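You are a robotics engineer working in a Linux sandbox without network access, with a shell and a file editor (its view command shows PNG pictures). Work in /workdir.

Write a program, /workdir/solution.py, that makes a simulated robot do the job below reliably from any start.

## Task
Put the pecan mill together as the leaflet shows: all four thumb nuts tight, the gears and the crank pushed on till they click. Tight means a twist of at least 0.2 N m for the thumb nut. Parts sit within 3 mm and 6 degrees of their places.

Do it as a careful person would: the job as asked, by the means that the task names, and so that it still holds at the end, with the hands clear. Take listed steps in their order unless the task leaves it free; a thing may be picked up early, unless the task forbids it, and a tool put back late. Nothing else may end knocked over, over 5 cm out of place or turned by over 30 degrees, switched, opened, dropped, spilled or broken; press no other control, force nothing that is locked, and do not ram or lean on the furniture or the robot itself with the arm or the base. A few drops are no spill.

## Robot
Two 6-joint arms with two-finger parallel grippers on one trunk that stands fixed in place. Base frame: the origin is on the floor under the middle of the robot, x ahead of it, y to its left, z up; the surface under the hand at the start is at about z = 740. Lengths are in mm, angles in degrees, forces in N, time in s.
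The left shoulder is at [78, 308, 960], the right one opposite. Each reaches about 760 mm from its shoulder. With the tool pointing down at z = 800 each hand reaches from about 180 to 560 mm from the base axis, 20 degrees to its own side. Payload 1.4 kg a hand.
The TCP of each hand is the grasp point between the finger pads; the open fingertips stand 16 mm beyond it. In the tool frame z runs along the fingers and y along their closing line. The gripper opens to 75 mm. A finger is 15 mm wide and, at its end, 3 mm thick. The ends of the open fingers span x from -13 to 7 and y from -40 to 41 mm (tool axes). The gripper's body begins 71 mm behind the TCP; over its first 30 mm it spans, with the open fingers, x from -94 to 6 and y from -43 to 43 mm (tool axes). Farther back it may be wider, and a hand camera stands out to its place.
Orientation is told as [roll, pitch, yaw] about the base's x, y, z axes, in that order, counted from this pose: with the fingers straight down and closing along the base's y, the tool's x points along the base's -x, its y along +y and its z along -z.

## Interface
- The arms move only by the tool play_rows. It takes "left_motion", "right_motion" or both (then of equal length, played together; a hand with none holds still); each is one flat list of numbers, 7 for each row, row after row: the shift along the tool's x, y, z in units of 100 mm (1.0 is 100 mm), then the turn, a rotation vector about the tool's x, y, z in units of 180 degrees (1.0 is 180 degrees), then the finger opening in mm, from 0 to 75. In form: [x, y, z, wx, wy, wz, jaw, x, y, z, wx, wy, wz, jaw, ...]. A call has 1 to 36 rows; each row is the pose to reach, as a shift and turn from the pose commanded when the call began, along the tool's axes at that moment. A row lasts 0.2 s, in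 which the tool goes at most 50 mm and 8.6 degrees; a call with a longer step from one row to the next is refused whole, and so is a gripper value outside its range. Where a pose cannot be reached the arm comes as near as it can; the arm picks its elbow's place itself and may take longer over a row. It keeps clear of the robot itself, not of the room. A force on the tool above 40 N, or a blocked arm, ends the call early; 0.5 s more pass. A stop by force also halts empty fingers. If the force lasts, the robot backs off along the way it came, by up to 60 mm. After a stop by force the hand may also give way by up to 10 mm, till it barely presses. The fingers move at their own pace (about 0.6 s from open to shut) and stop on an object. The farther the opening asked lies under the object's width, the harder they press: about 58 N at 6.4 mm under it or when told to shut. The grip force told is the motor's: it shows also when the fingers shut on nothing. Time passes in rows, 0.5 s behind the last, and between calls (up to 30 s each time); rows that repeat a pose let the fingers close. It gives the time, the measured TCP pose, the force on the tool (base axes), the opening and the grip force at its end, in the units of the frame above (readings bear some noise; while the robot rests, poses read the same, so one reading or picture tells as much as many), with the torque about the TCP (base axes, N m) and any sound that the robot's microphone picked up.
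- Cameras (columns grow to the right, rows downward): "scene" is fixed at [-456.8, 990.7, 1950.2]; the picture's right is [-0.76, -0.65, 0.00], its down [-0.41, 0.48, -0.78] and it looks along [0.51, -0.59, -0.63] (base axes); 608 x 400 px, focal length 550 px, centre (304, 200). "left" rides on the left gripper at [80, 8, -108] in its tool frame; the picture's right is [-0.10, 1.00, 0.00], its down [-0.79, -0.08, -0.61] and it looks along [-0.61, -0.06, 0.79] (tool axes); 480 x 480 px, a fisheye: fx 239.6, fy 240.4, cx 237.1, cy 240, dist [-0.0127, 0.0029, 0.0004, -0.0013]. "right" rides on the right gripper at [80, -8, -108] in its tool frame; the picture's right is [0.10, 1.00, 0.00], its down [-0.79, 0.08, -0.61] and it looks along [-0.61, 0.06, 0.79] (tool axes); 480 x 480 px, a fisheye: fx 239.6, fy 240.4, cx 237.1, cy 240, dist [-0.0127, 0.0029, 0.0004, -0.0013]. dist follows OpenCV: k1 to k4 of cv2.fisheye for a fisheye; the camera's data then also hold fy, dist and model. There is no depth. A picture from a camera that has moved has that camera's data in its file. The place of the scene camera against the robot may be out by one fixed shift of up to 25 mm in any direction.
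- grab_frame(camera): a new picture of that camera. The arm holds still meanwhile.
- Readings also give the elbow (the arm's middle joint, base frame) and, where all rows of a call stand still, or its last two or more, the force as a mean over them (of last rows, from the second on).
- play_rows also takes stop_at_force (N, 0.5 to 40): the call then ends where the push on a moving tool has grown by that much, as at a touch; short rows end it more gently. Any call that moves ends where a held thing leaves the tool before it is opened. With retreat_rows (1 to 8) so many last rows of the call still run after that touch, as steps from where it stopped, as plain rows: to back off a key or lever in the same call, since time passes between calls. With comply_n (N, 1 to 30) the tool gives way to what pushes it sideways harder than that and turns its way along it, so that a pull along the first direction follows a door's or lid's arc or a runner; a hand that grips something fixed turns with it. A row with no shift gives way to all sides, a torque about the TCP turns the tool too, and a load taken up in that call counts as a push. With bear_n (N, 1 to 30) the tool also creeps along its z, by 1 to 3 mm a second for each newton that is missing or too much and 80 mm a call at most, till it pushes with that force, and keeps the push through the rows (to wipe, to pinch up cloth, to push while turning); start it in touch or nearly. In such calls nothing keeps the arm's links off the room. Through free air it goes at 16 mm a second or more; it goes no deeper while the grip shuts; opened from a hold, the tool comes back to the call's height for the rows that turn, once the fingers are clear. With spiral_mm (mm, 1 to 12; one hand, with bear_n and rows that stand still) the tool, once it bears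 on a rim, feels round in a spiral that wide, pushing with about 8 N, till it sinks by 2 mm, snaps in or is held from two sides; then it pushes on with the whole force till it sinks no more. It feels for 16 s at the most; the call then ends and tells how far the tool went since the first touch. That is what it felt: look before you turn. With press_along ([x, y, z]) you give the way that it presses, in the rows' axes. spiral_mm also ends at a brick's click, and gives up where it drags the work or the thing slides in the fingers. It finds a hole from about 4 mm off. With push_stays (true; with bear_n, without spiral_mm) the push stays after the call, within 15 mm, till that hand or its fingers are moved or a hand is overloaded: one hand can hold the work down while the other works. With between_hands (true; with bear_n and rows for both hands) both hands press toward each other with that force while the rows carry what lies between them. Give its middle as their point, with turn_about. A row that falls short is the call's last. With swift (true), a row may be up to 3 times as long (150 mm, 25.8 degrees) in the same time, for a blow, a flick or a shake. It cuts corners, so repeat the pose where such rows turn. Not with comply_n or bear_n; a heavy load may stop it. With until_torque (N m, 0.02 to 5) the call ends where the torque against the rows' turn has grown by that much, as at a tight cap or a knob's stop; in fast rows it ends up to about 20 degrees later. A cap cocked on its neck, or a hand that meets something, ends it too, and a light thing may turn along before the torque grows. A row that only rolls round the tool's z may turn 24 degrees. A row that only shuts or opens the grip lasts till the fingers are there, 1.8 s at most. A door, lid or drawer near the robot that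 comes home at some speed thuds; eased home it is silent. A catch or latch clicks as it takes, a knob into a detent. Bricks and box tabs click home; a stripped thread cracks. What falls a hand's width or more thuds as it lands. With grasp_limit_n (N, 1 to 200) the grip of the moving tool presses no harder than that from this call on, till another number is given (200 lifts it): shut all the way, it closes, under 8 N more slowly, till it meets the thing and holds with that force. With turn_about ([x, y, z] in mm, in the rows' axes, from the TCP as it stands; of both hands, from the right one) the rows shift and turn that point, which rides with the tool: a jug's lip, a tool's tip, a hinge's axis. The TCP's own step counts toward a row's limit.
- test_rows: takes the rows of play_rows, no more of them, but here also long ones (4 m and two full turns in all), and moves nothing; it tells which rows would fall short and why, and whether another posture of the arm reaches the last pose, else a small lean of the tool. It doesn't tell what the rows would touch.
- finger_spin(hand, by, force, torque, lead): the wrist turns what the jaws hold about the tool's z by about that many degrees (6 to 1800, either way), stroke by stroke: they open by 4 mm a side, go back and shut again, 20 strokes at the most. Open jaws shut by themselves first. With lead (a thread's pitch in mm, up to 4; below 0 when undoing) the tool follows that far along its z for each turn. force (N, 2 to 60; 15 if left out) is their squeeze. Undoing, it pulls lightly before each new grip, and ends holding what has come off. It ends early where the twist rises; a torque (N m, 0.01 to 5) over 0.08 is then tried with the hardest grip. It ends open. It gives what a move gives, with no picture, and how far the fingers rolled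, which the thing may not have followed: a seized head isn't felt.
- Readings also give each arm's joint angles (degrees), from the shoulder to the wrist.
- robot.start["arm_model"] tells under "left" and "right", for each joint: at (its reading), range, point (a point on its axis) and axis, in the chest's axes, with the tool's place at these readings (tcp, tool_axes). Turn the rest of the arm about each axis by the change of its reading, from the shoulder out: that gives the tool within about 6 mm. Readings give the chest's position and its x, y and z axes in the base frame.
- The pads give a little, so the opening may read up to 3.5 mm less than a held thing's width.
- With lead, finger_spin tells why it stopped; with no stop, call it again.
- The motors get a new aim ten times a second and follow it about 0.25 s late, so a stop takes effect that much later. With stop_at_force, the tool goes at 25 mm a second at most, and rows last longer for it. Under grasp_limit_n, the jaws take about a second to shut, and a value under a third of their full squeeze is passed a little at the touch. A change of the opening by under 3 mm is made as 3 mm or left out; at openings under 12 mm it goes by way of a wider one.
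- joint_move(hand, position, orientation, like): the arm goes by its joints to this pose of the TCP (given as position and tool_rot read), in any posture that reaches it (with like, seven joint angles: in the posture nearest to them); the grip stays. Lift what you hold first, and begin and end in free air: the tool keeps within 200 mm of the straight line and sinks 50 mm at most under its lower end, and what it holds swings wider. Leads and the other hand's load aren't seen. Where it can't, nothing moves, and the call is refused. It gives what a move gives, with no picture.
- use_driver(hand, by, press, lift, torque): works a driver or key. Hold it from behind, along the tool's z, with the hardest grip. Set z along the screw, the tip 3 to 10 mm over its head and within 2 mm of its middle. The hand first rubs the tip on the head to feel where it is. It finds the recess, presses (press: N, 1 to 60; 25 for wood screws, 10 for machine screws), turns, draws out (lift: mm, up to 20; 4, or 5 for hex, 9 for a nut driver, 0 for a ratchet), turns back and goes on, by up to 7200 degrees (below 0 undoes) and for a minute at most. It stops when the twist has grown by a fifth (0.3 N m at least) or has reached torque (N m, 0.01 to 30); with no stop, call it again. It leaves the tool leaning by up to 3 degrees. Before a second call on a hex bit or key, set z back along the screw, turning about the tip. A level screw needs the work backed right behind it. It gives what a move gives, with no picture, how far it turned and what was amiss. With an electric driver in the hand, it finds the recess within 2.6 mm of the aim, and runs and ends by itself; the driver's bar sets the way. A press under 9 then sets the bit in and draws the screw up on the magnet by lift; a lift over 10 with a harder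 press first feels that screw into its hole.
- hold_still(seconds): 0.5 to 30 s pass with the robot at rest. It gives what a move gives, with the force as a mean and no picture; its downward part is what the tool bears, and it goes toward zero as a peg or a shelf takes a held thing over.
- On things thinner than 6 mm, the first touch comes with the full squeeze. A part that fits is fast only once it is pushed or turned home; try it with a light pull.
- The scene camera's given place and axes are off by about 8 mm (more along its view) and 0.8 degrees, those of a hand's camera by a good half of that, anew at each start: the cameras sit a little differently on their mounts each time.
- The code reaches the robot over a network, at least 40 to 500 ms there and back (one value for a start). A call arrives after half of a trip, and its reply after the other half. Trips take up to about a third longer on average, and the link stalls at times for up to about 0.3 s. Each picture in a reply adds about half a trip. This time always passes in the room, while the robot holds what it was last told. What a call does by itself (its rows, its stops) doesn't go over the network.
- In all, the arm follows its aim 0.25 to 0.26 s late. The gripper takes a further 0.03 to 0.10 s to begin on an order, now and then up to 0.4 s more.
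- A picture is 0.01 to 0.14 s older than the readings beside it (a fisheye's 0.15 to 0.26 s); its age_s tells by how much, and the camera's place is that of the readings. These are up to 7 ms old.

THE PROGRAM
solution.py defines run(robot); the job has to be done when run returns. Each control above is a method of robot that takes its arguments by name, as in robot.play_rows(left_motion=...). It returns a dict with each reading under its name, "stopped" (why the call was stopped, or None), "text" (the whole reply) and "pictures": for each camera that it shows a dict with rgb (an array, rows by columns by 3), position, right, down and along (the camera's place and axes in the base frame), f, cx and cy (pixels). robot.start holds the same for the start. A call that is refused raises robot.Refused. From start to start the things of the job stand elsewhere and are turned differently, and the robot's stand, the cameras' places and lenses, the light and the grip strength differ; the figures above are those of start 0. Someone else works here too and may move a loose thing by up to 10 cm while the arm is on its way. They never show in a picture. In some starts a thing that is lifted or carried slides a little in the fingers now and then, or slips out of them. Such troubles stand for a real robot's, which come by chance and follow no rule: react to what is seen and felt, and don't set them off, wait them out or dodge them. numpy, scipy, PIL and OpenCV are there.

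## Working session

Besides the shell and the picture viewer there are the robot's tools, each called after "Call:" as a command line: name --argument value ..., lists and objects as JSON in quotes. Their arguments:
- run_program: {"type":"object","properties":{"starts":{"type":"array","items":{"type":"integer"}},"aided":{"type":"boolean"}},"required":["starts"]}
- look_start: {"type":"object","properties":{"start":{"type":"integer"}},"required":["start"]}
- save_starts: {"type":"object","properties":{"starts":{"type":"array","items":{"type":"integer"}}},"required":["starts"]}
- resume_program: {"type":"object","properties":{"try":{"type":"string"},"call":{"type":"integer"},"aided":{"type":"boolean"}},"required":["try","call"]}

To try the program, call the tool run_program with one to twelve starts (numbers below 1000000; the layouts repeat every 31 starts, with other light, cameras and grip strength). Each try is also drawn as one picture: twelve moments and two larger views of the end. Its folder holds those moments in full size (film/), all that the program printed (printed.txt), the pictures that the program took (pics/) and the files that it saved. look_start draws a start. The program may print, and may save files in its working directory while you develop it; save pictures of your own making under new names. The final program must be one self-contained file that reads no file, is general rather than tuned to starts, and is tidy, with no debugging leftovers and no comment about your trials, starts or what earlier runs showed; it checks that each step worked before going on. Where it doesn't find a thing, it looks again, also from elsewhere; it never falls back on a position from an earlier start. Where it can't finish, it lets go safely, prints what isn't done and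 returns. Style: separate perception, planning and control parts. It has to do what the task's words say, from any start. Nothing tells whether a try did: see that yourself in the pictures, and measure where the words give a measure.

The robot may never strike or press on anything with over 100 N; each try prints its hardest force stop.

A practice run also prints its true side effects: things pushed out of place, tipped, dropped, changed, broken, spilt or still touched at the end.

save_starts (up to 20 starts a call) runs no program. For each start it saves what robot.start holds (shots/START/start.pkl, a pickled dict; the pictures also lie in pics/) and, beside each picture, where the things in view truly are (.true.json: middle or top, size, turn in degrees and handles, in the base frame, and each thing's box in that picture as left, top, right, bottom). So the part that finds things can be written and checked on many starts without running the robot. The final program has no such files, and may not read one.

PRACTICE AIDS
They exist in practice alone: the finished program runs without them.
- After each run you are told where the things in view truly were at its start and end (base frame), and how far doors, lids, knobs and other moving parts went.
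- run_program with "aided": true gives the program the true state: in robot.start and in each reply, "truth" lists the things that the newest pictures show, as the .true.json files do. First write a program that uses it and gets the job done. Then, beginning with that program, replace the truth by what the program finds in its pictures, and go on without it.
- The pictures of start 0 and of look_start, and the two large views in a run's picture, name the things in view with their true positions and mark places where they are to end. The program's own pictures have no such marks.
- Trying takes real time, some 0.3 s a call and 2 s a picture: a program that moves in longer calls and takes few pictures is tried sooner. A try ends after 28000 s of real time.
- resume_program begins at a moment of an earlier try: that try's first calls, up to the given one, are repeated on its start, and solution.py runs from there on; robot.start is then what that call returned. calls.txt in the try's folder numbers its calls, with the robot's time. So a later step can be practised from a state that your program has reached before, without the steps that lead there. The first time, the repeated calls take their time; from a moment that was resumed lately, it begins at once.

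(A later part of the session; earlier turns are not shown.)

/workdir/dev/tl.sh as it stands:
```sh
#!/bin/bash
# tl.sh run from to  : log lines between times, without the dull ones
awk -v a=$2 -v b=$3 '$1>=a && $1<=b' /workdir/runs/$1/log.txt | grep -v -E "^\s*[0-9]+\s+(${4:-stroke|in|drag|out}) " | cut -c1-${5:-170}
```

```bash
cd /workdir; grep -H "STOP" runs/041_start*/log.txt | grep -v "left the tool" | grep -v DEVSTOP | sed 's/runs\/041_start//; s/\/log.txt://' | cut -c1-470
```

```text
133 2622   STOP left at [41.4 35.2 79.1 22.5 55.2 -40.8] rows [43.0 40.4 83.3 37.6 54.3 -38.7] [43.8 40.4 83.6 39.8 52.2 -38.0] [left hand out of reach, approached as far as the arm can: row 4 (row 4: the arm would meet the other arm; short by 9.0 mm and 2.0 degrees)]
133 2641   STOP left at [-10.7 18.9 74.8 87.5 99.8 -22.0] rows [34.7 26.1 84.1 29.7 54.0 -42.2] [-45.2 -0.7 105.4 70.5 90.5 -14.6] [left hand out of reach, approached as far as the arm can: row 18 (row 18: joint 4 at its end (1 is at the shoulder); short by 12.0 mm and 3.0 degrees)]
133 2729   STOP right at [50.6 12.7 165.7 -61.2 129.3 29.9] rows [50.7 10.4 166.8 -61.4 128.8 30.2] [50.8 14.1 170.7 -70.8 126.7 27.8] [right hand out of reach, approached as far as the arm can: row 5 (row 5: the arm would meet the robot's body; short by 4.0 mm and 0.0 degrees)]
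136 3813   STOP left at [46.2 14.4 139.4 -19.1 135.3 -1.7] rows [44.4 13.1 134.3 -39.6 135.0 -2.1] [44.2 12.9 133.6 -41.9 134.9 -2.1] [left hand out of reach, approached as far as the arm can: row 3 (row 3: the arm would meet the other arm; short by 6.0 mm and 1.0 degrees)]
136 3831   STOP right at [47.1 44.5 53.9 49.6 83.7 -30.9] rows [47.5 45.8 55.8 51.5 82.4 -30.5] [48.9 49.9 57.8 60.9 79.0 -29.0] [right hand out of reach, approached as far as the arm can: row 1 (row 1: the arm would meet the other arm; short by 19.0 mm and 4.0 degrees)]
136 3832   STOP left at [45.4 14.6 139.1 -20.6 134.3 -2.4] rows [46.0 14.3 139.3 -19.7 135.2 -1.9] [45.4 14.5 139.1 -20.8 134.4 -2.4] [left hand out of reach, approached as far as the arm can: row 2 (row 2: the arm would meet the other arm; short by 4.0 mm and 1.0 degrees)]
136 3842   STOP left at [43.0 14.6 137.1 -29.3 133.3 -3.1] rows [44.1 14.1 135.7 -31.2 133.7 -2.7] [43.9 13.9 135.0 -33.5 133.5 -2.7] [left hand out of reach, approached as far as the arm can: row 3 (row 3: the arm would meet the other arm; short by 6.0 mm and 1.0 degrees)]
136 3895   STOP left at [1.9 46.3 133.2 -38.8 26.2 115.2] rows [-11.3 37.6 132.0 9.6 42.4 77.3] [-6.1 40.4 131.4 -5.5 36.4 87.2] [left hand out of reach, approached as far as the arm can: row 2 (row 2: joint 6 at its end (1 is at the shoulder); short by 4.0 mm and 1.0 degrees)]
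137 4636   STOP right at [25.9 66.6 76.5 -52.7 34.9 -3.6] rows [19.7 62.5 75.1 -64.7 57.5 -9.0] [18.6 63.1 73.2 -64.0 58.9 -9.5] [stops so far: 1 stopped in row 6 (right hand): the arm was blocked; the commanded pose is now the measured one]
139  330   STOP right at [-0.8 67.4 34.3 66.8 39.5 -94.0] rows [3.3 37.1 88.4 18.7 47.7 -42.9] [-1.2 67.9 30.9 67.9 38.9 -94.6] [stops so far: 1 stopped in row 10 (right hand): the arm was blocked; the commanded pose is now the measured one]
139 3223   STOP right at [22.2 80.3 30.2 9.7 89.9 -4.3] rows [22.7 76.8 41.2 6.9 89.3 -2.6] [22.6 83.5 28.3 12.3 89.3 -2.7] [stops so far: 2 stopped in row 8 (right hand): the arm was blocked (hand on something outside); the commanded pose is now the measured one]
139 3466   STOP right at [23.6 85.5 21.2 17.2 95.5 1.9] rows [24.0 76.3 42.2 6.7 95.8 2.5] [23.2 85.6 23.7 14.7 95.1 1.4] [stops so far: 3, the hardest at 45 N stopped in row 9 (right hand): the force on the tool passed its limit at 45 N (the readings are from after the stop); the commanded pose is now the measured one]
139 3467   STOP right at [23.6 92.8 14.0 24.5 95.4 2.0] rows [23.6 80.7 29.5 13.1 95.6 1.9] [24.0 69.7 48.3 5.4 96.2 2.5] [right hand out of reach, approached as far as the arm can: row 1 (row 1: joint 3 at its end (1 is at the shoulder); short by 6.0 mm and 1.0 degrees) stops so far: 4, the hardest at 45 N]
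139 3471   STOP right at [23.3 96.0 -0.2 36.1 95.0 8.1] rows [23.2 84.5 26.8 17.2 94.8 4.7] [22.9 61.9 63.9 -3.3 94.4 11.5] [stops so far: 5, the hardest at 45 N stopped in row 7 (right hand): the arm was blocked; the commanded pose is now the measured one]
139 3473   STOP right at [23.5 94.0 6.8 26.4 95.5 1.7] rows [23.4 94.3 4.9 31.8 95.6 5.6] [23.8 92.1 14.4 24.1 95.8 1.5] [stops so far: 6, the hardest at 45 N stopped in row 6 (right hand): the arm was blocked; the commanded pose is now the measured one]
139 3500   STOP right at [31.5 76.2 1.4 26.9 125.1 104.1] rows [22.9 65.8 52.6 1.9 94.6 10.5] [29.0 59.9 74.3 -34.0 115.6 98.7] [stops so far: 7, the hardest at 45 N stopped in row 36 (right hand): the arm was blocked; the commanded pose is now the measured one]
139 3523   STOP right at [30.2 87.4 0.5 28.8 120.2 95.2] rows [26.7 39.7 75.3 -20.3 105.2 54.4] [29.0 68.9 73.5 -34.0 115.6 98.7] [stops so far: 8, the hardest at 45 N stopped in row 27 (right hand): the arm was blocked; the commanded pose is now the measured one]
139 3525   STOP right at [29.5 85.8 4.0 20.1 117.1 90.5] rows [29.8 83.5 7.6 23.2 118.9 93.6] [27.8 51.8 74.7 -29.0 111.3 82.0] [right hand out of reach, approached as far as the arm can: row 5 (row 5: joint 3 at its end (1 is at the shoulder); short by 5.0 mm and 2.0 degrees) stops so far: 8, the hardest at 45 N]
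139 3528   STOP right at [29.6 85.2 2.3 20.3 117.4 90.5] rows [30.0 71.6 30.1 6.5 117.7 91.1] [31.1 61.8 47.4 -0.7 118.7 91.6] [right hand out of reach, approached as far as the arm can: row 1 (row 1: joint 3 at its end (1 is at the shoulder); short by 7.0 mm and 1.0 degrees) stops so far: 8, the hardest at 45 N]
139 3539   STOP right at [29.3 84.0 3.3 15.0 116.5 92.8] rows [29.2 76.5 17.9 8.4 116.5 92.5] [28.6 68.9 74.3 -34.0 114.7 98.7] [right hand out of reach, approached as far as the arm can: row 2 (row 2: joint 3 at its end (1 is at the shoulder); short by 7.0 mm and 2.0 degrees) stops so far: 8, the hardest at 45 N]
139 3544   STOP right at [29.8 85.4 2.9 20.8 117.8 91.0] rows [30.1 69.6 30.9 5.5 118.1 91.1] [31.2 60.0 47.9 -1.6 119.1 91.6] [right hand out of reach, approached as far as the arm can: row 2 (row 2: joint 3 at its end (1 is at the shoulder); short by 8.0 mm and 0.0 degrees) stops so far: 8, the hardest at 45 N]
139 3562   STOP right at [27.9 85.7 0.6 29.9 121.5 107.9] rows [29.0 80.0 5.9 20.2 119.5 90.1] [29.0 68.9 74.3 -34.0 115.6 97.8] [stops so far: 9, the hardest at 45 N stopped in row 35 (right hand): the arm was blocked; the commanded pose is now the measured one]
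139 3569   STOP right at [29.8 82.2 4.1 19.3 117.8 91.0] rows [30.2 70.2 30.4 6.6 118.4 91.1] [32.3 54.6 56.9 -3.8 120.3 92.5] [right hand out of reach, approached as far as the arm can: row 1 (row 1: joint 3 at its end (1 is at the shoulder); short by 5.0 mm and 0.0 degrees) stops so far: 9, the hardest at 45 N]
140 3172   STOP left at [28.1 34.1 72.4 63.9 78.3 89.2] rows [28.4 38.3 76.3 74.6 83.7 87.5] [28.5 38.4 76.7 78.1 83.5 86.8] [left hand out of reach, approached as far as the arm can: row 2 (row 2: the arm would meet the other arm; short by 4.0 mm and 1.0 degrees)]
140 3181   STOP left at [27.8 39.3 61.2 76.2 80.3 88.0] rows [26.6 28.5 63.9 74.0 77.6 87.4] [32.0 10.9 62.3 73.5 71.8 -38.8] [left hand out of reach, approached as far as the arm can: row 1 (row 1: joint 4 at its end (1 is at the shoulder); short by 26.0 mm and 3.0 degrees)]
140 3186   STOP left at [26.9 35.5 60.2 84.5 80.3 86.7] rows [26.7 33.0 63.0 76.6 78.3 87.2] [26.9 35.9 60.3 84.3 80.2 86.8] [left hand out of reach, approached as far as the arm can: row 1 (row 1: joint 4 at its end (1 is at the shoulder); short by 7.0 mm and 3.0 degrees)]
140 3202   STOP right at [60.1 45.9 77.8 59.2 149.0 88.0] rows [57.4 45.4 78.1 59.0 155.8 87.6] [56.5 45.4 78.1 59.1 158.0 87.5] [right hand out of reach, approached as far as the arm can: row 1 (row 1: the arm would meet the other arm; short by 4.0 mm and 1.0 degrees)]
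140 3213   STOP right at [59.7 45.6 78.7 57.8 149.6 86.4] rows [56.9 45.4 78.2 58.2 156.2 86.7] [55.9 45.4 78.2 58.2 158.4 86.7] [right hand out of reach, approached as far as the arm can: row 4 (row 4: the arm would meet the other arm; short by 6.0 mm and 1.0 degrees)]
141 3576   STOP right at [42.9 39.1 73.5 24.6 62.6 -40.6] rows [44.6 44.6 77.9 40.2 61.1 -38.1] [45.4 44.6 78.2 42.4 59.0 -37.4] [right hand out of reach, approached as far as the arm can: row 2 (row 2: the arm would meet the other arm; short by 6.0 mm and 1.0 degrees)]
141 3580   STOP right at [43.0 39.2 73.3 24.2 62.8 -40.7] rows [42.9 39.1 73.5 24.6 62.6 -40.5] [42.9 39.1 73.5 24.6 62.6 -40.5] [stops so far: 1, the hardest at 40 N stopped in row 1 (right hand): the force on the tool passed its limit at 40 N (the readings are from after the stop); the commanded pose is now the measured one]
141 4221   STOP right at [40.4 35.1 72.4 31.0 64.0 -39.5] rows [42.5 38.8 73.4 23.5 62.7 -40.7] [42.5 38.8 73.4 23.5 62.7 -40.7] [stops so far: 2, the hardest at 40 N stopped in row 1 (right hand): the force on the tool passed its limit at 40 N (the readings are from after the stop); the commanded pose is now the measured one]
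141 4529   STOP left at [52.8 28.6 119.2 3.4 153.1 9.8] rows [52.4 28.4 118.8 2.0 154.2 9.9] [51.3 28.3 117.8 -1.8 154.8 9.2] [left hand out of reach, approached as far as the arm can: row 3 (row 3: the arm would meet the other arm; short by 3.0 mm and 1.0 degrees) stops so far: 2, the hardest at 40 N]
141 4530   STOP left at [52.8 28.6 119.2 3.4 153.1 9.8] rows [52.8 28.6 119.2 3.3 153.4 9.8] [52.7 28.4 119.1 3.1 154.0 9.7] [left hand out of reach, approached as far as the arm can: row 3 (row 3: the arm would meet the other arm; short by 3.0 mm and 1.0 degrees) stops so far: 2, the hardest at 40 N]
141 4562   STOP left at [-128.2 -46.9 92.4 6.6 21.4 69.7] rows [57.1 23.6 112.7 25.6 154.7 24.5] [-21.4 -35.5 89.2 50.5 116.8 1.3] [left hand out of reach, approached as far as the arm can: row 30 (row 30: the arm can't take that pose from this posture; short by 33.0 mm and 8.0 degrees) stops so far: 2, the hardest at 40 N]
142 1124   STOP left at [52.5 28.6 128.0 3.2 53.9 -63.2] rows [52.9 29.6 128.3 4.2 54.9 -62.2] [52.9 31.9 128.6 1.2 54.9 -62.2] [left hand out of reach, approached as far as the arm can: row 1 (row 1: the arm would meet the robot's body; short by 8.0 mm and 2.0 degrees)]
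142 1142   STOP left at [51.6 33.0 118.7 20.8 51.2 -83.2] rows [51.9 34.2 119.6 20.8 51.9 -83.4] [51.9 36.2 119.9 17.7 51.9 -83.4] [left hand out of reach, approached as far as the arm can: row 1 (row 1: the arm would meet the robot's body; short by 7.0 mm and 1.0 degrees)]
```

```bash
cd /workdir; cat src/66_fitting.py
```

```text
# ---------------------------------------------------------------- control: work on the mill

DRAG_FORCE, DRAG_RADIUS = 9.0, 0.075  # the frame's friction on the bench (N), and how far from its middle that acts (m)


def grasp_mill(shop, hand, tool, jaw):
    """Shuts a hand on the mill at a pose in its axes. Gives the mill's place as that hand sees it."""
    shop.go(hand, shop.bench.mill @ tool @ shift(z=-50), jaw)
    planned = shop.bench.mill
    mill = shop.look_at_mill(hand, hand.look())
    if gap(planned, mill)[0] > 15:
        raise Trouble("the mill stands a little elsewhere")
    hand.glide(mill @ tool, pace=3)
    hand.grip(0)
    if hand.width < EMPTY:
        raise Trouble("the fingers have missed the mill")
    return mill




def drag(shop, way):
    """Slides the frame along a way, or along as much of it as one grip allows. False if no grip allows any."""
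    bench = shop.bench
    arm, grip, count = plan_drag(shop.arms, bench, way, bench.clutter)
    if not arm:
        arm, grip, count = plan_drag(shop.arms, bench, way, [])
    if not arm:
        return False
    log("drag", arm.side, grip.width, count, len(way), "to", way[count - 1][:2, 3].round(), round(yaw_of(way[count - 1])))  #D
    hand = shop.call(arm)
    held = inv(upright(grasp_mill(shop, hand, grip.tool, grip.width + 18))) @ hand.tool
    places = [blend(a, b, share) for a, b in zip(way, way[1:count]) for share in (0.5, 1)]
    extra = np.zeros(3)
    try:
        for here, there in zip([way[0]] + places, places + places[-1:]):
            if here is not there:
                step, angle = (there - here)[:3, 3] / 1000, np.radians(wrap(yaw_of(there) - yaw_of(here)))
                rate = np.hypot(np.linalg.norm(step), DRAG_RADIUS * angle) + 1e-6
                force = DRAG_FORCE * step / rate
                torque = DRAG_FORCE * DRAG_RADIUS ** 2 * angle / rate + np.cross(-there[:3, :3] @ held[:3, 3] / 1000, force)[2]
            pull = force + np.r_[extra[:2], 6.0]
            hand.lean(there @ held, pull, (torque + extra[2]) * Z + np.cross(-0.025 * Z, pull))
            rise = (hand.tool - there @ held)[2, 3]
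            miss = np.r_[(there @ held - hand.tool)[:2, 3], wrap(yaw_of(there) - yaw_of(hand.tool @ inv(held)))]
            extra = np.clip(0.95 * extra + miss * (0.15, 0.15, 0.06), (-12, -12, -1.2), (12, 12, 1.2))
            log("  drag", miss, round(rise, 1), extra, hand.read("force"), hand.width, true_mill_now(shop))  #D
            if np.linalg.norm(miss[:2]) > 60:
                raise Trouble("the mill does not follow the hand")
            if rise > 10:  # it begins to tip
                hand.lean(shift(z=-rise) @ shift(*-0.1 * rise * force) @ hand.tool, np.zeros(3))
                break
    finally:
        bench.mill = upright(hand.tool @ inv(held))
        hand.release(grip.width + 18)
    bench.mill = upright(shop.look_at_mill(hand, hand.look(), 8, 3))
    return True


def stand_mill(shop):
    """Stands the frame where the hands reach all its seats, and clears the room round it."""
    bench, goal = shop.bench, None
    for _ in range(12):
        if holder(shop):
            set_aside(shop, holder(shop), bench.mill, footprint((LANE, bench.mill)))
        shove = plan_shove(shop.arms, bench, goal)
        if not shove:
            raise Trouble("there is no place for the mill within reach")
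        goal = shove.way[-1]
        log("shove", goal[:2, 3].round(), round(yaw_of(goal)), len(shove.way), [p.kind.name for p in shove.in_the_way])  #D
        for part in dict.fromkeys(shove.in_the_way + stranded(shop.arms, bench, goal)):
            if not move_aside(shop, part, goal, shove.kept_free) and part in shove.in_the_way:
                bench.fixed.append(part)
        if any(part in bench.fixed for part in shove.in_the_way):
            goal = None
        elif sum(gap(bench.mill, goal)) < 0.1:
            return
        elif not drag(shop, shove.way):
            bench.shunned.append(goal)
            goal = None
    raise Trouble("the mill does not come to its place")


HOPS = (0, 3, -3, 6, 0, -6)  # mm toward the camera, which tells a held part's distance the least


class Insertion:
    """A held part on its way into a seat."""

    def __init__(self, hand, seat, mill, stop):
        self.hand, self.seat, self.grip = hand, seat, hand.hold.grip.tool
        self.goal, self.out, self.probes = mill @ stop, mill[:3, :3] @ seat.out, 0
        self.across = unit(np.cross(self.out, (self.goal @ self.grip @ hand.arm.mount - self.goal)[:3, 3] + 0.1 * X))

    @property
    def short(self):
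        return self.out @ (self.hand.tool @ inv(self.grip) - self.goal)[:3, 3]

    def move_to(self, short):
        self.hand.glide(shift(*short * self.out) @ self.goal @ self.grip, pace=2.5)

    def probe(self, hop, short):
        """Hops aside and feels round in a spiral, pressing lightly and twisting to and fro. True if the part sinks."""
        step, shares = hop * np.cross(self.across, self.out), np.linspace(0, 1, 27)[1:]
        place = shift(*step + short * self.out) @ self.goal
        if self.probes:
            self.hand.glide(shift(*4 * self.out) @ self.hand.tool, shift(*4 * self.out) @ place @ self.grip, pace=2)
        places = [pose(place[:3, 3] + 4.5 * r * turn(self.out, angle) @ self.across,
                       turn(self.out, self.seat.twist * r * np.sin(np.radians(1.7 * angle))) @ place[:3, :3])
                  for r, angle in zip(np.sqrt(shares) * np.minimum(1, 13 * (1 - shares)), 810 * shares + 110 * self.probes)]
        self.hand.follow(self.hand.arm.joints(np.array(places) @ self.grip), -min(1.7 + 0.4 * self.probes, 3) * self.out)
        self.probes += 1
        log("  probe", hop, round(self.short, 1), self.goal[:3, :3].T @ (self.hand.tool @ inv(self.grip) - shift(*short * self.out) @ self.goal)[:3, 3])  #D
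        if self.short < short - 3:
            self.goal = shift(*step) @ self.goal
        return self.short < short - 3

    def feel_in(self):
        """Lets the part in along its way, feeling round wherever it catches. True if it gets there."""
        for _ in range(30):
            aim = max(self.short - 8, -3)
            self.move_to(aim)
            short = self.short
            log("  in", round(aim, 1), round(short, 1), self.goal[:3, :3].T @ (self.hand.tool @ inv(self.grip) - shift(*short * self.out) @ self.goal)[:3, 3])  #D
            if short > max(aim + 4, 2):
                hops = HOPS if short > self.seat.play or self.seat.kind is NUT else HOPS[:1]
                if not any(self.probe(hop, short) for hop in hops if self.probes < 10):
                    break
            elif aim == -3:
                break
        return self.short < self.seat.play

    def is_captive(self):
        """True if the part stays where it is when it is pushed lightly to all sides."""
        here, sides = self.hand.tool, np.array([self.across, np.cross(self.across, self.out)])
        ends = []
        for side in (sides[0], -sides[0], sides[1], -sides[1]):
            self.hand.glide(shift(*8 * side) @ here, pace=3)
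            ends.append((self.hand.tool - here)[:3, 3] @ side)
        forth, back = np.reshape(ends, (2, 2)).T
        log("  captive", forth, back, round(self.short, 1))  #D
        self.hand.glide(shift(*(forth - back) / 2 @ sides) @ here, pace=3)
        return max(forth + back) < 7

    def draw_out(self):
        """Draws the part back out with a light pull. False if it sticks."""
        while (short := self.short) < self.seat.lead - 4:
            self.move_to(min(short + 10, self.seat.lead + 3))
            log("  out", round(self.short, 1))  #D
            if self.short < short + 2:
                return False
        return True


def take_aim(shop, hand):
    """Measures the held part and the mill in one picture, and gives the mill's place."""
    view = hand.look()
    if check_hold(hand, view):
        raise Trouble(f"the {hand.hold.kind.name} has slid in the fingers")
    return shop.look_at_mill(hand, view)


def look_from_aside(shop, hand, mill):
    """Lets the other hand measure a held part against the mill. A hand's own camera tells its distance and lean but roughly."""
    hold, helper, bench = hand.hold, shop.other(hand), shop.bench
    place, fingers = hand.tool @ inv(hold.grip.tool), (hand_shape(round(hand.width)), hand.tool)
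    spot = apply(place, hold.kind.shape.centre)
    choices = shop.vantages(helper, spot, CLOSE, bench.things())
    rays = spot - (helper.arm.tool(choices) @ helper.arm.mount)[:, :3, 3]
    merits = abs(unit(rays) @ hand.tool[:3, 1]) - np.linalg.norm(rays, axis=1) / 600
    for joints in choices[np.argsort(-merits)[:30:10]]:
        with suppress(NoWay, Stopped):
            shop.go(helper, joints, SLIM)
            view = helper.look()
            there, mill_match = sight_mill(view, bench, shop.calibration, [(hold.kind.shape, place), fingers])
            tool, match = sight_grip(view, hold.kind, hold.grip.tool, there @ inv(mill) @ hand.tool, fingers[0], bench.things())
            log("  aside", round(merits.max(), 2), round(mill_match, 2), round(match, 2), pose_step(inv(hold.grip.tool) @ tool))  #D
            if mill_match > 0.45 and match > 0.75:
                hold.grip, hold.taken, hold.doubt = hold.grip._replace(tool=tool), tool, 0.3
                break
    shop.park(helper)


def insert(shop, hand, seat, stop):
    """Brings a held part to its stop, and gives that insertion."""
    hold, mill, mouth = hand.hold, shop.bench.mill, seat.lead * seat.out
    log("insert", seat.kind.name, hand.name, "z", (mill @ stop @ hold.grip.tool)[:3, 2])  #D

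    def out_by(step):
        return mill @ shift(*step) @ stop @ hold.grip.tool

    shop.go(shop.call(hand.arm), out_by(seat.hover))
    for again in range(3):
        mill = take_aim(shop, hand)
        if again or hold.doubt > 1:
            look_from_aside(shop, hand, mill)
        hand.arrive(out_by(0.7 * mouth + 0.3 * seat.hover), 0.7 * mill[:3, :3] @ (mouth - seat.hover))
        mill = take_aim(shop, hand)
        hand.glide(out_by(0.2 * mouth + 0.8 * seat.hover), out_by(mouth), pace=3)
        log("  mouth", apply(inv(mill) @ hand.tool @ inv(hold.grip.tool), seat.kind.shape.centre), true_seat(shop, seat, shift(*mouth) @ stop))  #D
        insertion = Insertion(hand, seat, mill, stop)
        with suppress(Stopped):
            if insertion.feel_in() and (seat.kind is not NUT or insertion.is_captive()):
                return insertion
        if hand.width < EMPTY:
            raise PartAstray(Part(seat.kind, mill @ stop))
        if not insertion.draw_out():
            return insertion
        hand.glide(out_by(seat.hover), pace=3)
    hold.lost = True
    raise Trouble(f"the {seat.kind.name} does not go in")


def look_at_seat(shop, view, seat, wanted):
    """The mill's place in a picture, and the step from a wanted place to a part that has been put in, if that shows."""
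    bench = shop.bench
    mill = shop.look_at_mill(shop.hand(view.arm), view)
    seen, match = sight_part(view, seat.kind, mill @ bench.seated[seat], bench.things(seat), spread(2, 3, 3, 2, 2, 2))
    log("  confirm", seat.kind.name, round(match, 2), pose_step(inv(mill @ wanted) @ seen), true_seat(shop, seat, wanted))  #D
    return mill, pose_step(inv(mill @ wanted) @ seen) if match > (0.72 if seat.kind is NUT else 0.6) else None


def shows_seated(shop, seat, hand=None):
    """Whether a part that has been let go shows in its seat: from where a hand is, or else from elsewhere."""
    bench, left = shop.bench, shop.bench.seated[seat]
    limits = (4, 4, 4, 5, 5) if seat.kind is NUT else (5, 5, 9, 90, 90)

    def sits(view):
        for stop in [seat.place, left] if seat.kind is CRANK else [left]:  # a crank swings down
            bench.seated[seat] = stop
            with suppress(MillAstray):
                offset = look_at_seat(shop, view, seat, stop)[1]
                if offset is not None and (seat is BOX_START or np.all(abs(offset[:5]) < limits)):
                    return True
        return False

    return bool(hand and sits(hand.look())) or any(map(sits, shop.gaze_near((bench.mill @ left)[:3, 3], 5)))


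def confirm(shop, seat, hand=None):
    """Makes sure that a part which has been felt to go into its seat has stayed there."""
    if not shows_seated(shop, seat, hand):
        stop = shop.bench.seated.pop(seat)
        shop.search([(shop.bench.mill @ stop)[:3, 3]])
        if seat.kind not in shop.lacking():
            raise Trouble(f"the {seat.kind.name} has not stayed in its place")
        print(f"The {seat.kind.name} has been felt to go in; no picture shows it there, and none elsewhere.")
        log("UNSEEN", seat.kind.name)  #D
        shop.bench.seated[seat] = stop


def put_in(shop, seat):
    """Fetches a part, brings it into its seat and lets it go there."""
    if seat in shop.bench.seated:
        return confirm(shop, seat)
    hand, stop = fetch(shop, seat)
    shop.link.heard = ""
    insertion = insert(shop, hand, seat, stop)
    if seat in PRESS_SEATS:
        press_home(shop, insertion)
        stop = shift(*-3 * seat.out) @ stop
    let_go(hand)
    shop.bench.seated[seat], shop.bench.turned[seat] = stop, 0.0
    hand.withdraw()
    confirm(shop, seat, hand)


def slide_box_home(shop):
    """Pushes the catch box all the way in with both fingertips, steering it to the middle."""
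    bench = shop.bench
    if BOX_START not in bench.seated:
        put_in(shop, BOX_START)
    costs = seat_costs(shop.arms, BOX_PUSH, bench.mill, bench.obstacles(BOX_START))
    if costs.min() == np.inf:
        raise OutOfReach("no hand reaches the catch box's front")
    side, k = np.unravel_index(costs.argmin(), costs.shape)
    hand, push = shop.call(shop.arms[side]), BOX_PUSH.kind.grips[k]
    log("push", hand.name, (bench.mill @ push.tool)[:3, 2], round(costs.min(), 1))  #D
    shop.go(hand, bench.mill @ shift(*BOX_PUSH.hover) @ BOX_SEAT.place @ push.tool, push.width + SEAT_SLACK)
    mill, offset = look_at_seat(shop, hand.look(), BOX_START, BOX_SEAT.place)
    if offset is None:
        offset = pose_step(inv(BOX_SEAT.place) @ bench.seated[BOX_START])
    way = [mill @ shift(share * offset[0], y) @ BOX_SEAT.place @ push.tool for share, y in ((1, offset[1]), (0, -6), (0, 2))]
    hand.glide(*way, pace=3)
    hand.lean(way[-1], 3 * mill[:3, 1])
    left = -(inv(mill) @ hand.tool @ inv(push.tool) - BOX_SEAT.place)[1, 3]
    if left > -7:
        bench.seated[BOX_START] = shift(y=-max(left, 0)) @ BOX_SEAT.place
    hand.withdraw(35)
    offset = look_at_seat(shop, hand.look(), BOX_START, BOX_SEAT.place)[1]
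    log("  pushed", round(left, 1), offset)  #D
    if not (-7 < left < 2.5 or offset is not None and abs(offset[1]) < 2.5):
        raise Trouble("the catch box does not slide home")
    bench.seated[BOX_SEAT] = bench.seated.pop(BOX_START)


def press_against(shop, insertion, brace):
    """Pushes a part on, harder and harder, while the other hand holds the mill at a pose in its axes, if one is given."""
    hand, helper, out = insertion.hand, shop.other(insertion.hand), insertion.out
    try:
        if brace is not None:
            grasp_mill(shop, helper, brace, BRACE_JAW)
        steady = helper.tool
        for again in range(2):
            if again:
                insertion.probe(0, insertion.short)
            home = shift(*-3 * out) @ hand.tool
            for force in range(8, 18 if brace is None else 36, 4):
                if brace is not None and force % 8 == 0:
                    helper.lean(steady, 0.45 * (force + 4) * out - 14 * Z)
                hand.lean(home, -force * out)
                log("  press", force, brace is not None, (hand.tool - home)[:3, 3], hand.read("force"), (helper.tool - steady)[:3, 3], shop.link.heard)  #D
                if shop.link.clicked:
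                    return
            hand.relax()
            helper.relax()
    finally:
        hand.relax()
        if helper.jaw < OPEN and brace is not None:
            helper.release(BRACE_JAW)


def press_home(shop, insertion):
    """Pushes a held gear or crank on till it clicks, while the other hand steadies the mill by its hopper."""
    hand, helper = insertion.hand, shop.other(insertion.hand)
    hand.relax()
    aim = hand.arm.tool(hand.straining(hand.joints, -20 * insertion.out))
    choices = plan_braces(helper.arm, shop.bench.mill, hand.arm, hand.tool, aim)
    log("  braces", len(choices), "short", round(insertion.short, 1), shop.link.heard)  #D
    for brace in choices[:9:3] + [None]:
        if not shop.link.clicked:
            with suppress(Stopped, NoWay):
                press_against(shop, insertion, brace)
                break
    shop.park(helper)
    if not shop.link.clicked:
        if insertion.draw_out():
            hand.hold.lost = True
            raise Trouble(f"the {hand.hold.kind.name} does not click")
        print(f"The {hand.hold.kind.name} holds against a pull, but no click has been heard.")


NUT_PITCH, NUT_RISE, TIGHT = 1.1, 7.0, 0.3  # mm a turn; mm from the thread's start to the plate; N m
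LIGHT_JAW = 23.5  # holds a nut lightly enough to slip on it when it is snug


class Strokes:
    """Clockwise strokes on a nut, through some of a sweep's poses."""

    def __init__(self, hand, seat, mill, sweep, turned):
        self.hand, self.axis, self.tools, self.at, self.turned = hand, mill @ seat.place, mill @ sweep.tools, sweep.entry, turned

    @property
    def height(self):
        """How far the nut has yet to come down, by the count of its turns."""
        return max(0.0, NUT_RISE - NUT_PITCH * self.turned)

    def make(self, first, last, jaw, anew=True):
        """Goes back with open fingers, if anew, and then forth. Gives the twist at the end, or None if the fingers have slipped off."""
        way, low = [self.hand.arm.joints(shift(z=self.height - dip) @ self.tools) for dip in (0, 3 * (jaw == LIGHT_JAW))]
        back = [self.at, *np.linspace(self.at, first, abs(self.at - first) + 1, dtype=int)] * anew
        shut, forth = [first] * anew * (1 if jaw else 3), [*range(first + 1, last + 1), last]
        try:
            self.hand.follow([*way[back + shut], *low[forth]], jaw=[SWEEP_JAW] * len(back) + [jaw] * len(shut + forth))
        except Stopped:
            self.at = int(abs(way - self.hand.joints).max(axis=1).argmin())
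            return None
        self.at, self.turned = last, self.turned + (jaw < SWEEP_JAW) * (last - first) * SWEEP_STEP / 360
        return self.hand.twist(self.axis)

    def run_down(self):
        """Turns the nut with a light grip till it is snug."""
        idle = self.make(0, len(self.tools) - 1, SWEEP_JAW) or 0.0
        while self.turned < 8:
            twist = self.make(0, len(self.tools) - 1, LIGHT_JAW)
            log("  stroke", round(self.turned, 1), twist and round(twist - idle, 2), "w", self.hand.width)  #D
            if twist is None or self.hand.width < LIGHT_JAW + 0.5 or twist - idle > 0.12 and self.turned > 5:
                return

    def tighten(self):
        """Turns the nut with the hardest grip, bit by bit, till it resists enough. True if it does."""
        firsts = range(0, len(self.tools) - 2, 2)
        idle = [self.make(first, first + 2, SWEEP_JAW, not first) or 0.0 for first in firsts]
        for _ in range(4):
            rises = []
            for first, free in zip(firsts, idle):
                twist = self.make(first, first + 2, 0, not first)
                log("  hard", first, round(self.turned, 1), twist and round(twist - free, 2), "w", self.hand.width, true_nut(DEV.shop, DEV.seat))  #D
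                if twist is None or self.hand.width < 19:
                    return False
                rises.append(twist - free)
                if rises[-1] > 1.4 * TIGHT or min([0, *rises][-2:]) > TIGHT:
                    return True
        return False


def screw_down(shop, seat):
    """Runs a nut down its stud and tightens it."""
    bench = shop.bench
    if seat not in bench.seated:
        put_in(shop, seat)
    sweep = plan_sweep(shop.arms, seat, bench.mill, bench.obstacles(seat))
    if not sweep.arm:
        raise OutOfReach("no hand can turn the thumb nut")
    hand, entry = shop.call(sweep.arm), sweep.tools[sweep.entry]
    log("screw", hand.name, len(sweep.tools), "tilt", round(np.degrees(np.arccos(-entry[2, 2]))))  #D
    DEV.shop, DEV.seat = shop, seat  #D
    shop.go(hand, bench.mill @ shift(z=SWEEP_HOVER) @ entry, SWEEP_JAW)
    mill = shop.look_at_mill(hand, hand.look())
    hand.arrive(mill @ shift(z=NUT_RISE + 13) @ entry, -8 * Z)
    mill = shop.look_at_mill(hand, hand.look())
    hand.glide(mill @ shift(z=NUT_RISE) @ entry, pace=2.5)
    strokes = Strokes(hand, seat, mill, sweep, bench.turned.get(seat, 0.0))
    try:
        strokes.run_down()
        tight = strokes.turned > 5 and strokes.tighten()
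    finally:
        bench.turned[seat] = min(strokes.turned, 5.5)
        hand.relax()
        hand.grip(SWEEP_JAW)
        hand.glide(*(mill @ sweep.tools[np.linspace(strokes.at, sweep.entry, 6).round().astype(int)]),
                   mill @ shift(z=SWEEP_HOVER) @ entry, pace=8)
    bench.seated[seat] = shift(z=strokes.height) @ seat.place
    if not tight and not shows_seated(shop, seat, hand):
        raise PartAstray(Part(NUT, bench.mill @ bench.seated.pop(seat)))
    if not tight:
        raise Trouble("the thumb nut does not come tight")
```

```bash
cd /workdir; dev/tl.sh 041_start139 0 1130 "stroke|in|drag|out|mill" 190 | head -120; cat runs/041_start139/printed.txt | head -30; ls runs/041_start139 | grep -v "^n[0-9]" | head -50
```

```text
    0 STEP 0 finding the parts calls 0 cpu 2
  130 stock [566.9 39.5] -89 lacking [thumb nut catch box] [[1.8 -0.4 -1.4 2.1 2.6 -1.5 0.2 1.2 1.6 -0.7 -1.1 0.2 -0.0 0.1] [-1.7 -0.6 -1.2 4.9 -0.3 2.7 0.4 1.6 1.7 0.7 -0.3 -0.1 -0.2 -0.1]]
  201 search 0 33 [[thumb nut [672.0 -1.0 740.0] 1.1]] doubtful [412.0 723.0 740.0]
  249 search 1 42 [] doubtful [416.0 723.0 740.0]
  295 search 2 51 [] doubtful [459.0 669.0 740.0]
  330   STOP right at [-0.8 67.4 34.3 66.8 39.5 -94.0] rows [3.3 37.1 88.4 18.7 47.7 -42.9] [-1.2 67.9 30.9 67.9 38.9 -94.6] [stops so far: 1 stopped in row 10 (right hand): the arm was bloc
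  374 search 3 60 [] doubtful [419.0 717.0 740.0]
  374 STEP 1 standing the frame within reach calls 132 cpu 73
  374 shove [420.0 -75.0] 15 21 [thumb nut blue bearing brass gear black gear hopper finger guard thumb nut]
  374 take blue bearing [456.0 166.0 742.0] 1 cost 0.9 jaw 24 z [0.0 -0.6 -0.8]
  411   see blue bearing 1.53 [-1.8 -3.4 0.5 0.3 0.2 -0.3]
  414   see blue bearing 1.36 [-0.2 0.4 -0.6 -0.0 0.1 0.2]
  423   shut [0.0 -0.4 0.6 -0.3 0.1 -0.3] w 9.1
  425   held 0.8  [0.3 -0.4 2.0 -0.5 0.2 0.7] w 9.1
  425 lay blue bearing [472.0 204.0 740.0]
  433   held 0.87  [0.8 0.2 0.1 -0.0 0.2 -0.1] w 9.1
  438   down [0.2 -0.7 1.4 -0.4 -0.4 -0.2]
  443 take brass gear [313.0 -113.0 740.0] -1 cost 1.2 jaw 34 z [0.0 0.0 -1.0]
  453   see brass gear 1.06 [-0.6 3.3 0.0 -0.0 -0.1 0.2]
  455   see brass gear 1.08 [0.5 1.8 0.1 -0.1 0.1 -0.6]
  465   touch 2.5 14.1 [7.9 -2.5] [-0.2 0.4 -0.9]
  476   shut [-0.1 -3.1 -0.8 1.0 0.4 0.3] w 0.0
  476   missed [-0.3 -3.7 -1.5 1.0 0.4 0.4]
  480 TROUBLE the fingers have missed the brass gear @stand_mill>move_aside>take>seize
  482 shove [480.0 100.0] -90 7 [blue bearing black gear]
  482 take blue bearing [472.0 204.0 740.0] 1 cost 0.9 jaw 24 z [0.6 0.2 -0.8]
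  513   see blue bearing 1.14 [0.6 -2.9 -0.3 0.1 -0.3 -0.5]
  515   see blue bearing 1.08 [2.7 1.5 0.6 -0.3 -0.4 0.0]
  522   shut [0.2 -0.0 -0.9 0.1 -0.2 0.1] w 9.1
  525   held 0.81  [-1.0 0.2 2.8 -0.1 -0.4 -0.0] w 9.1
  525 lay blue bearing [388.0 228.0 740.0]
  527   held 0.89  [-0.8 0.3 2.1 -0.3 -0.4 -0.0] w 9.1
  531   down [-0.2 -1.0 1.8 -0.3 -0.5 -0.3]
  537 take black gear [432.0 -51.0 740.0] -1 cost 1.2 jaw 34 z [0.4 0.2 -0.9]
  546   see black gear 1.08 [-0.9 2.3 0.0 0.0 -0.0 0.1]
  549   see black gear 1.05 [1.2 0.9 0.1 0.1 0.0 0.2]
  558   touch 1.0 3.7 [4.7 1.0] [0.6 0.5 -0.6]
  569   shut [-2.0 0.9 -0.3 -0.0 -0.2 -0.2] w 18.9
  571   held 0.48  [1.5 0.2 1.1 1.9 0.8 -1.4] w 18.9
  571 lay black gear [400.0 -72.0 740.0]
  574   held 0.46  [1.6 0.2 1.0 1.8 0.7 -1.2] w 18.8
  578   down [6.1 -7.3 6.3 -1.7 -1.2 0.3]
  631 shove [485.0 96.0] -90 2 []
  631 STEP 2 putting the catch box in calls 250 cpu 119
  636   STOP left at [5.5 22.2 91.8 51.1 91.8 7.0] rows [16.4 25.3 88.3 45.5 95.4 18.2] [-28.2 10.3 99.4 71.5 89.5 -28.4] [stops so far: 1 stopped in row 5 (left hand): the held thing left t
  636 TROUBLE the left arm stopped: stopped in row 5 (left hand): the held thing left the tool; the commanded pose is now the measured one @put_in>fetch>search>overview>go>travel>follow>play
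  724 search 0 18 [[catch box [359.0 134.0 740.0] 1.15]] doubtful []
  724 take catch box [359.0 134.0 740.0] -1 cost 0.7 jaw 17.2 z [0.2 0.4 -0.9]
  741   see catch box 1.06 [3.6 1.5 -0.9 0.3 0.1 0.2]
  744   see catch box 0.84 [0.5 -3.2 1.0 -0.6 -0.4 -1.5]
  754   missed [-27.1 -0.6 -10.9 0.5 -5.1 -0.7]
  758 TROUBLE the fingers have missed the catch box @put_in>fetch>take>seize
  759 take catch box [356.0 137.0 741.0] -1 cost 1.3 jaw 17.2 z [0.1 0.2 -1.0]
  762   see catch box 0.54 [5.9 -2.4 -0.4 0.0 -0.2 -0.4]
  762 TROUBLE the catch box is not where it was @put_in>fetch>take>close_in
  796 search 0 3 [[catch box [343.0 118.0 740.0] 1.02]] doubtful []
  796 take catch box [343.0 118.0 740.0] -1 cost 0.8 jaw 17.2 z [0.3 0.4 -0.9]
  814   see catch box 1.06 [4.7 -1.9 0.4 -0.2 0.1 0.2]
  816   see catch box 0.48 [4.4 -3.4 1.2 -0.7 -0.4 0.4]
  816 TROUBLE the catch box is not where it was @put_in>fetch>take>close_in
  818   route lacks 17 3 True
  852 search 0 3 [[catch box [347.0 128.0 740.0] 1.08]] doubtful []
  852 take catch box [347.0 128.0 740.0] -1 cost 0.7 jaw 17.2 z [0.3 0.4 -0.9]
  869   see catch box 1.09 [4.2 -2.3 0.2 -0.1 0.1 0.5]
  871   see catch box 0.5 [2.3 -3.9 -0.0 0.0 -0.2 -0.1]
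  871 TROUBLE the catch box is not where it was @put_in>fetch>take>close_in
  873   route lacks 16 4 True
  907 search 0 3 [[catch box [350.0 135.0 740.0] 1.06]] doubtful []
  907 take catch box [350.0 135.0 740.0] -1 cost 0.8 jaw 17.2 z [0.3 0.4 -0.9]
  927   see catch box 1.09 [4.9 -0.3 0.2 -0.2 0.1 0.5]
  929   see catch box 0.43 [3.5 -3.2 0.8 -0.6 -0.1 0.1]
  929 TROUBLE the catch box is not where it was @put_in>fetch>take>close_in
  975 search 0 3 [[catch box [352.0 142.0 740.0] 1.07]] doubtful []
  975 take catch box [352.0 142.0 740.0] -1 cost 0.9 jaw 17.2 z [0.3 0.4 -0.9]
  995   see catch box 1.05 [5.3 -0.4 -0.0 -0.1 0.1 0.4]
  997   see catch box 0.47 [3.2 -4.4 0.1 0.0 -0.2 0.1]
  997 TROUBLE the catch box is not where it was @put_in>fetch>take>close_in
 1042 search 0 3 [[catch box [353.0 148.0 740.0] 1.09]] doubtful []
 1042 take catch box [353.0 148.0 740.0] -1 cost 0.9 jaw 17.2 z [0.5 0.6 -0.6]
 1059   see catch box 0.89 [3.8 -4.1 0.9 -0.3 0.1 0.6]
 1062   see catch box 0.8 [0.6 1.9 0.2 0.0 -0.4 0.2]
 1073   shut [-4.4 -3.4 0.5 0.3 -0.8 -0.8] w 3.2
 1075   held 0.51 SLID [8.5 0.4 -4.7 1.4 1.0 0.9] w 3.2
 1075 lay catch box [400.0 -192.0 740.0]
 1085   held 0.73  [-1.2 -0.3 -0.6 -1.1 -1.2 -0.6] w 3.2
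 1090   down [-2.5 -7.0 3.9 -1.7 0.9 0.3]
 1095 take catch box [400.0 -192.0 740.0] -1 cost 2.4 jaw 17.2 z [0.3 -0.6 -0.8]
 1103   see catch box 1.18 [-8.5 -7.0 0.0 -0.1 -0.2 -0.9]
 1106   see catch box 0.78 [-2.3 -4.7 -0.1 -0.0 0.0 -0.7]
 1106 TROUBLE the catch box lies a little elsewhere @put_in>fetch>take>close_in
 1108 take catch box [416.0 -196.0 740.0] -1 cost 2.6 jaw 17.2 z [0.1 -0.1 -1.0]
 1111   see catch box 1.17 [-3.0 0.5 0.1 -0.1 0.3 -1.7]
 1113   see catch box 1.05 [-0.6 -0.3 -0.2 -0.3 0.1 0.1]
 1125   shut [-0.9 4.0 -2.4 -1.1 -0.4 0.4] w 0.0
 1125   missed [-0.6 3.0 -1.4 -0.8 -0.3 0.2]
 1129 TROUBLE the fingers have missed the catch box @put_in>fetch>take>seize
FAILED putting the catch box in the catch box is not where it was
FAILED sliding the catch box home the fingers have missed the catch box
The thumb nut has been felt to go in; no picture shows it there, and none elsewhere.
FAILED tightening the thumb nut the right arm stopped: stopped in row 35 (right hand): the arm was blocked; the 
Giving up: the right arm stopped: stopped in row 35 (right hand): the arm was blocked; the commanded pose is now the measured one. Not done: tightening the thum
calls.txt
film
film.png
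log.txt
pics
printed.txt
solution.py
state01.z
state02.z
state03.z
state04.z
state05.z
state06.z
state07.z
state08.z
state09.z
state10.z
state11.z
state12.z
state13.z
state14.z
```

```bash
cd /workdir; head -5 runs/041_start139/calls.txt | cut -c1-300; grep -n -i "block\|left the" runs/041_start139/calls.txt | cut -c1-300 | head; cat src/50_planning.py
```

```text
1 2.2 s play_rows
2 2.3 s grab_frame
3 5.7 s play_rows
4 5.8 s grab_frame
5 8.2 s play_rows
# ---------------------------------------------------------------- planning: clearances, grips and routes

ROBOT = Shape([Piece(p.corners) for p in [box((-90, 171), (-455, 455), (810, 910)), box((-80, 85), (-90, 90), (890, 1700))]
               + [barrel(80, (890, 1040), arm_base(side)[:2]) for side in SIGNS]])  # with the distance that it keeps from itself
BARRED = 1e4  # the cost of a step that is not clear


class Balls:
    """Balls as an obstacle."""

    def __init__(self, balls):
        self.balls = balls
        self.corners = np.vstack([balls[:, :3] - balls[:, 3:], balls[:, :3] + balls[:, 3:]])

    def depth(self, points):
        return (cdist(points, self.balls[:, :3]) - self.balls[:, 3]).min(axis=1)


def arm_balls(side, joints):
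    """Balls along the forearm and the wrist, and round the wrist's motor."""
    stations, radii = (1, 1.25, 1.5, 1.75, 2, 2.5, 3.5, 4), (52, 52, 52, 52, 52, 52, 36, 37)
    centres = np.maximum(1 - abs(np.subtract.outer(stations, range(5))), 0) @ chain(side, joints)[0]
    return np.concatenate([centres, np.broadcast_to(np.c_[list(radii)], centres.shape[:-1] + (1,))], axis=-1)


def arm_body(side, joints, tool, balls, margin=20.0):
    """An arm with its hand's balls as an obstacle to the other arm. The robot keeps a margin round the bulky parts."""
    balls = np.vstack([carried(tool, balls), arm_balls(side, joints)])
    balls[:, 3] += margin * (balls[:, 3] > 12.5)
    return Balls(balls), np.eye(4)


def clearance(balls, obstacles, enough=30.0, floor=TABLE):
    """For each set of balls its least distance from the bench top and the obstacles (shapes with their places)."""
    least = np.minimum(enough, (balls[..., 2] - balls[..., 3]).min(axis=-1) - floor)
    low, high = (balls[..., :3] - balls[..., 3:]).min(axis=1) - enough, (balls[..., :3] + balls[..., 3:]).max(axis=1) + enough
    for shape, place in obstacles:
        corners = apply(place, shape.corners)
        sets = np.flatnonzero((least > -3) & np.all((low < corners.max(0)) & (high > corners.min(0)), axis=1))
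        if len(sets):
            local, radii = apply(inv(place), balls[sets, :, :3]), balls[sets, :, 3]
            room = np.maximum(shape.corners.min(0) - local, local - shape.corners.max(0)).max(axis=-1) - radii
            near = room < least[sets, None]
            room[near] = np.maximum(room[near], shape.depth(local[near]) - radii[near])
            least[sets] = np.minimum(least[sets], room.min(axis=-1))
    return least


def strain(arm, ways, jaw, obstacles, least=1.0):
    """How awkward each way (a row of tool poses) is for an arm: infinite where it cannot be gone."""
    joints = arm.joints(ways)
    room = leeway(joints).min(axis=-1) - np.where(np.ptp(joints, axis=-2).max(axis=-1) > 70, 99, 0)
    free = np.where(room > max(1.5 + least, 0.5), 30.0, -99.0)
    for k in range(ways.shape[1]):
        left = np.flatnonzero(free > least)
        for some in np.array_split(left, len(left) // 200 + 1) if len(left) else ():
            balls = np.concatenate([carried(ways[some, k], hand_balls(jaw)), arm_balls(arm.side, joints[some, k])], axis=1)
            free[some] = np.minimum(free[some], clearance(balls, obstacles))
    return np.where(free > least, 8 / np.maximum(room, 1) + 4 / np.maximum(free - least + 1.5, 1), np.inf)


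def shifted(tools, steps):
    """Each tool pose moved by each of the steps (base axes)."""
    return np.array([shift(*step) for step in steps]) @ tools[:, None]


def backed(tools, distances):
    """Each tool pose drawn back along its fingers by each of the distances."""
    return tools[:, None] @ np.array([shift(z=-d) for d in distances])


def joint_line(a, b):
    """Joint positions, two degrees apart, from one to another."""
    return np.linspace(a, b, int(abs(np.subtract(b, a)).max() / 2) + 2)


def route(arm, start, goal, balls, obstacles, bumps, chance):
    """Joint waypoints to a goal that keep a hand's balls clear, and by how much their room falls short of ample.

    Bumps are joint positions at which the arm has been stopped. The waypoints are None if no way is found.
    """
    def room(joints):
        free = clearance(np.concatenate([carried(arm.tool(joints), balls), arm_balls(arm.side, joints)], axis=1), obstacles)
        return np.min([free] + [2 * abs(joints - bump).max(axis=1) - 6 for bump in bumps], axis=0)

    @lru_cache(maxsize=None)
    def rate(a, b):
        steps = joint_line(a, b)
        needs = np.min([end + 1.5 * abs(steps - joints).max(axis=1) - 2 for end, joints in zip(ends, (start, goal))], axis=0)
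        free = room(steps)
        lack = np.maximum(np.minimum(needs, 25) - free, 0)
        return np.sum(lack ** 2) / 4 + BARRED * np.sum(free < np.minimum(needs, 4)), lack.max()

    def cost(way, limit=np.inf):
        total = np.linalg.norm(np.diff(way, axis=0), axis=1).sum() + 10 * len(way)
        for leg in sorted(zip(way, way[1:]), key=lambda leg: np.linalg.norm(np.subtract(*leg))):
            total += rate(*leg)[0] if total < limit else 0
        return total

    def exits(end):
        tool = arm.tool(end)
        steps = [70 * Z, 150 * Z, 220 * Z, -70 * tool[:3, 2], 150 * Z - 70 * unit((tool[:3, 3] - arm_base(arm.side)) * (1, 1, 0))]
        legs = [[end - lift * np.eye(6)[1]] for lift in (8, 18, 32)]
        legs += [arm.joints(shifted(tool[None], [step / 2, step])[0]) for step in steps]
        return [[end]] + [[end, *leg] for leg in legs if leeway(np.array(leg)).min() > min(2, leeway(end))]

    def detour(way):
        k = chance.integers(1, len(way))
        joints = np.add(way[k - 1], chance.random() * np.subtract(way[k], way[k - 1]))
        joints += chance.normal((0, -0.7, 0, 0, 0, 0)) * chance.choice((5, 14))
        return [*way[:k], np.clip(joints, LIMITS[:, 0] + 3, LIMITS[:, 1] - 3), *way[k + chance.integers(1 + (k + 1 < len(way))):]]

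    ends, best = room(np.array([start, goal])), (np.inf, None)
    ways = [out + in_[::-1] for out in exits(start) for in_ in exits(goal)]
    for count in range(len(ways) + 200):
        if count >= len(ways) and best[0] < cost(best[1], 0) + (30 if count < len(ways) + 50 else BARRED):
            break
        way = [tuple(joints) for joints in (ways[count] if count < len(ways) else detour(best[1]))]
        best = min(best, (cost(way, best[0]), way), key=lambda option: option[0])
    return np.array(best[1][1:]) if best[0] < BARRED else None, max(rate(*leg)[1] for leg in zip(best[1], best[1][1:]))


SURVEY = np.array([[-28, 11, 99, 71, 90, -28], [-21, 40, 57, 71, 89, 59], [14, 38, 60, 67, 91, -76],
                   [42, 32, 68, 68, 91, -28], [26, 39, 58, 68, 89, 66], [21, 7, 103, 70, 90, 21]], float)
PARK = np.array([-45, 0, 105, 70, 90, -15], float)
OVERHEAD = 955.0


def lookouts(arm, target, distances, lowest=OVERHEAD):
    """Joint positions at which a hand's camera sees a spot clear of the fingers."""
    sight = np.array([-0.31, 0, 0.95])
    tools = np.array([pose(target, turn(Z, yaw) @ turn(Y, 180 + pitch) @ turn(X, roll)) @ shift(*-far * sight - arm.mount[:3, 3])
                      for yaw in range(0, 360, 20) for pitch in (-50, -35, -20, -5, 10) for roll in (-30, -15, 0, 15, 30)
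                      for far in distances])
    joints = arm.joints(tools)
    balls = np.concatenate([carried(tools, hand_balls(75)), arm_balls(arm.side, joints)], axis=1)
    return joints[(leeway(joints) > 6) & ((balls[..., 2] - balls[..., 3]).min(axis=1) > lowest - 18)]


def spread_out(choices, taken, count):
    """So many of the choices, each as unlike the taken ones as can be."""
    taken = list(taken)
    for _ in range(count if len(choices) else 0):
        taken.append(choices[np.linalg.norm(choices[:, None] - np.array(taken), axis=2).min(axis=1).argmax()])
        yield taken[-1]
```

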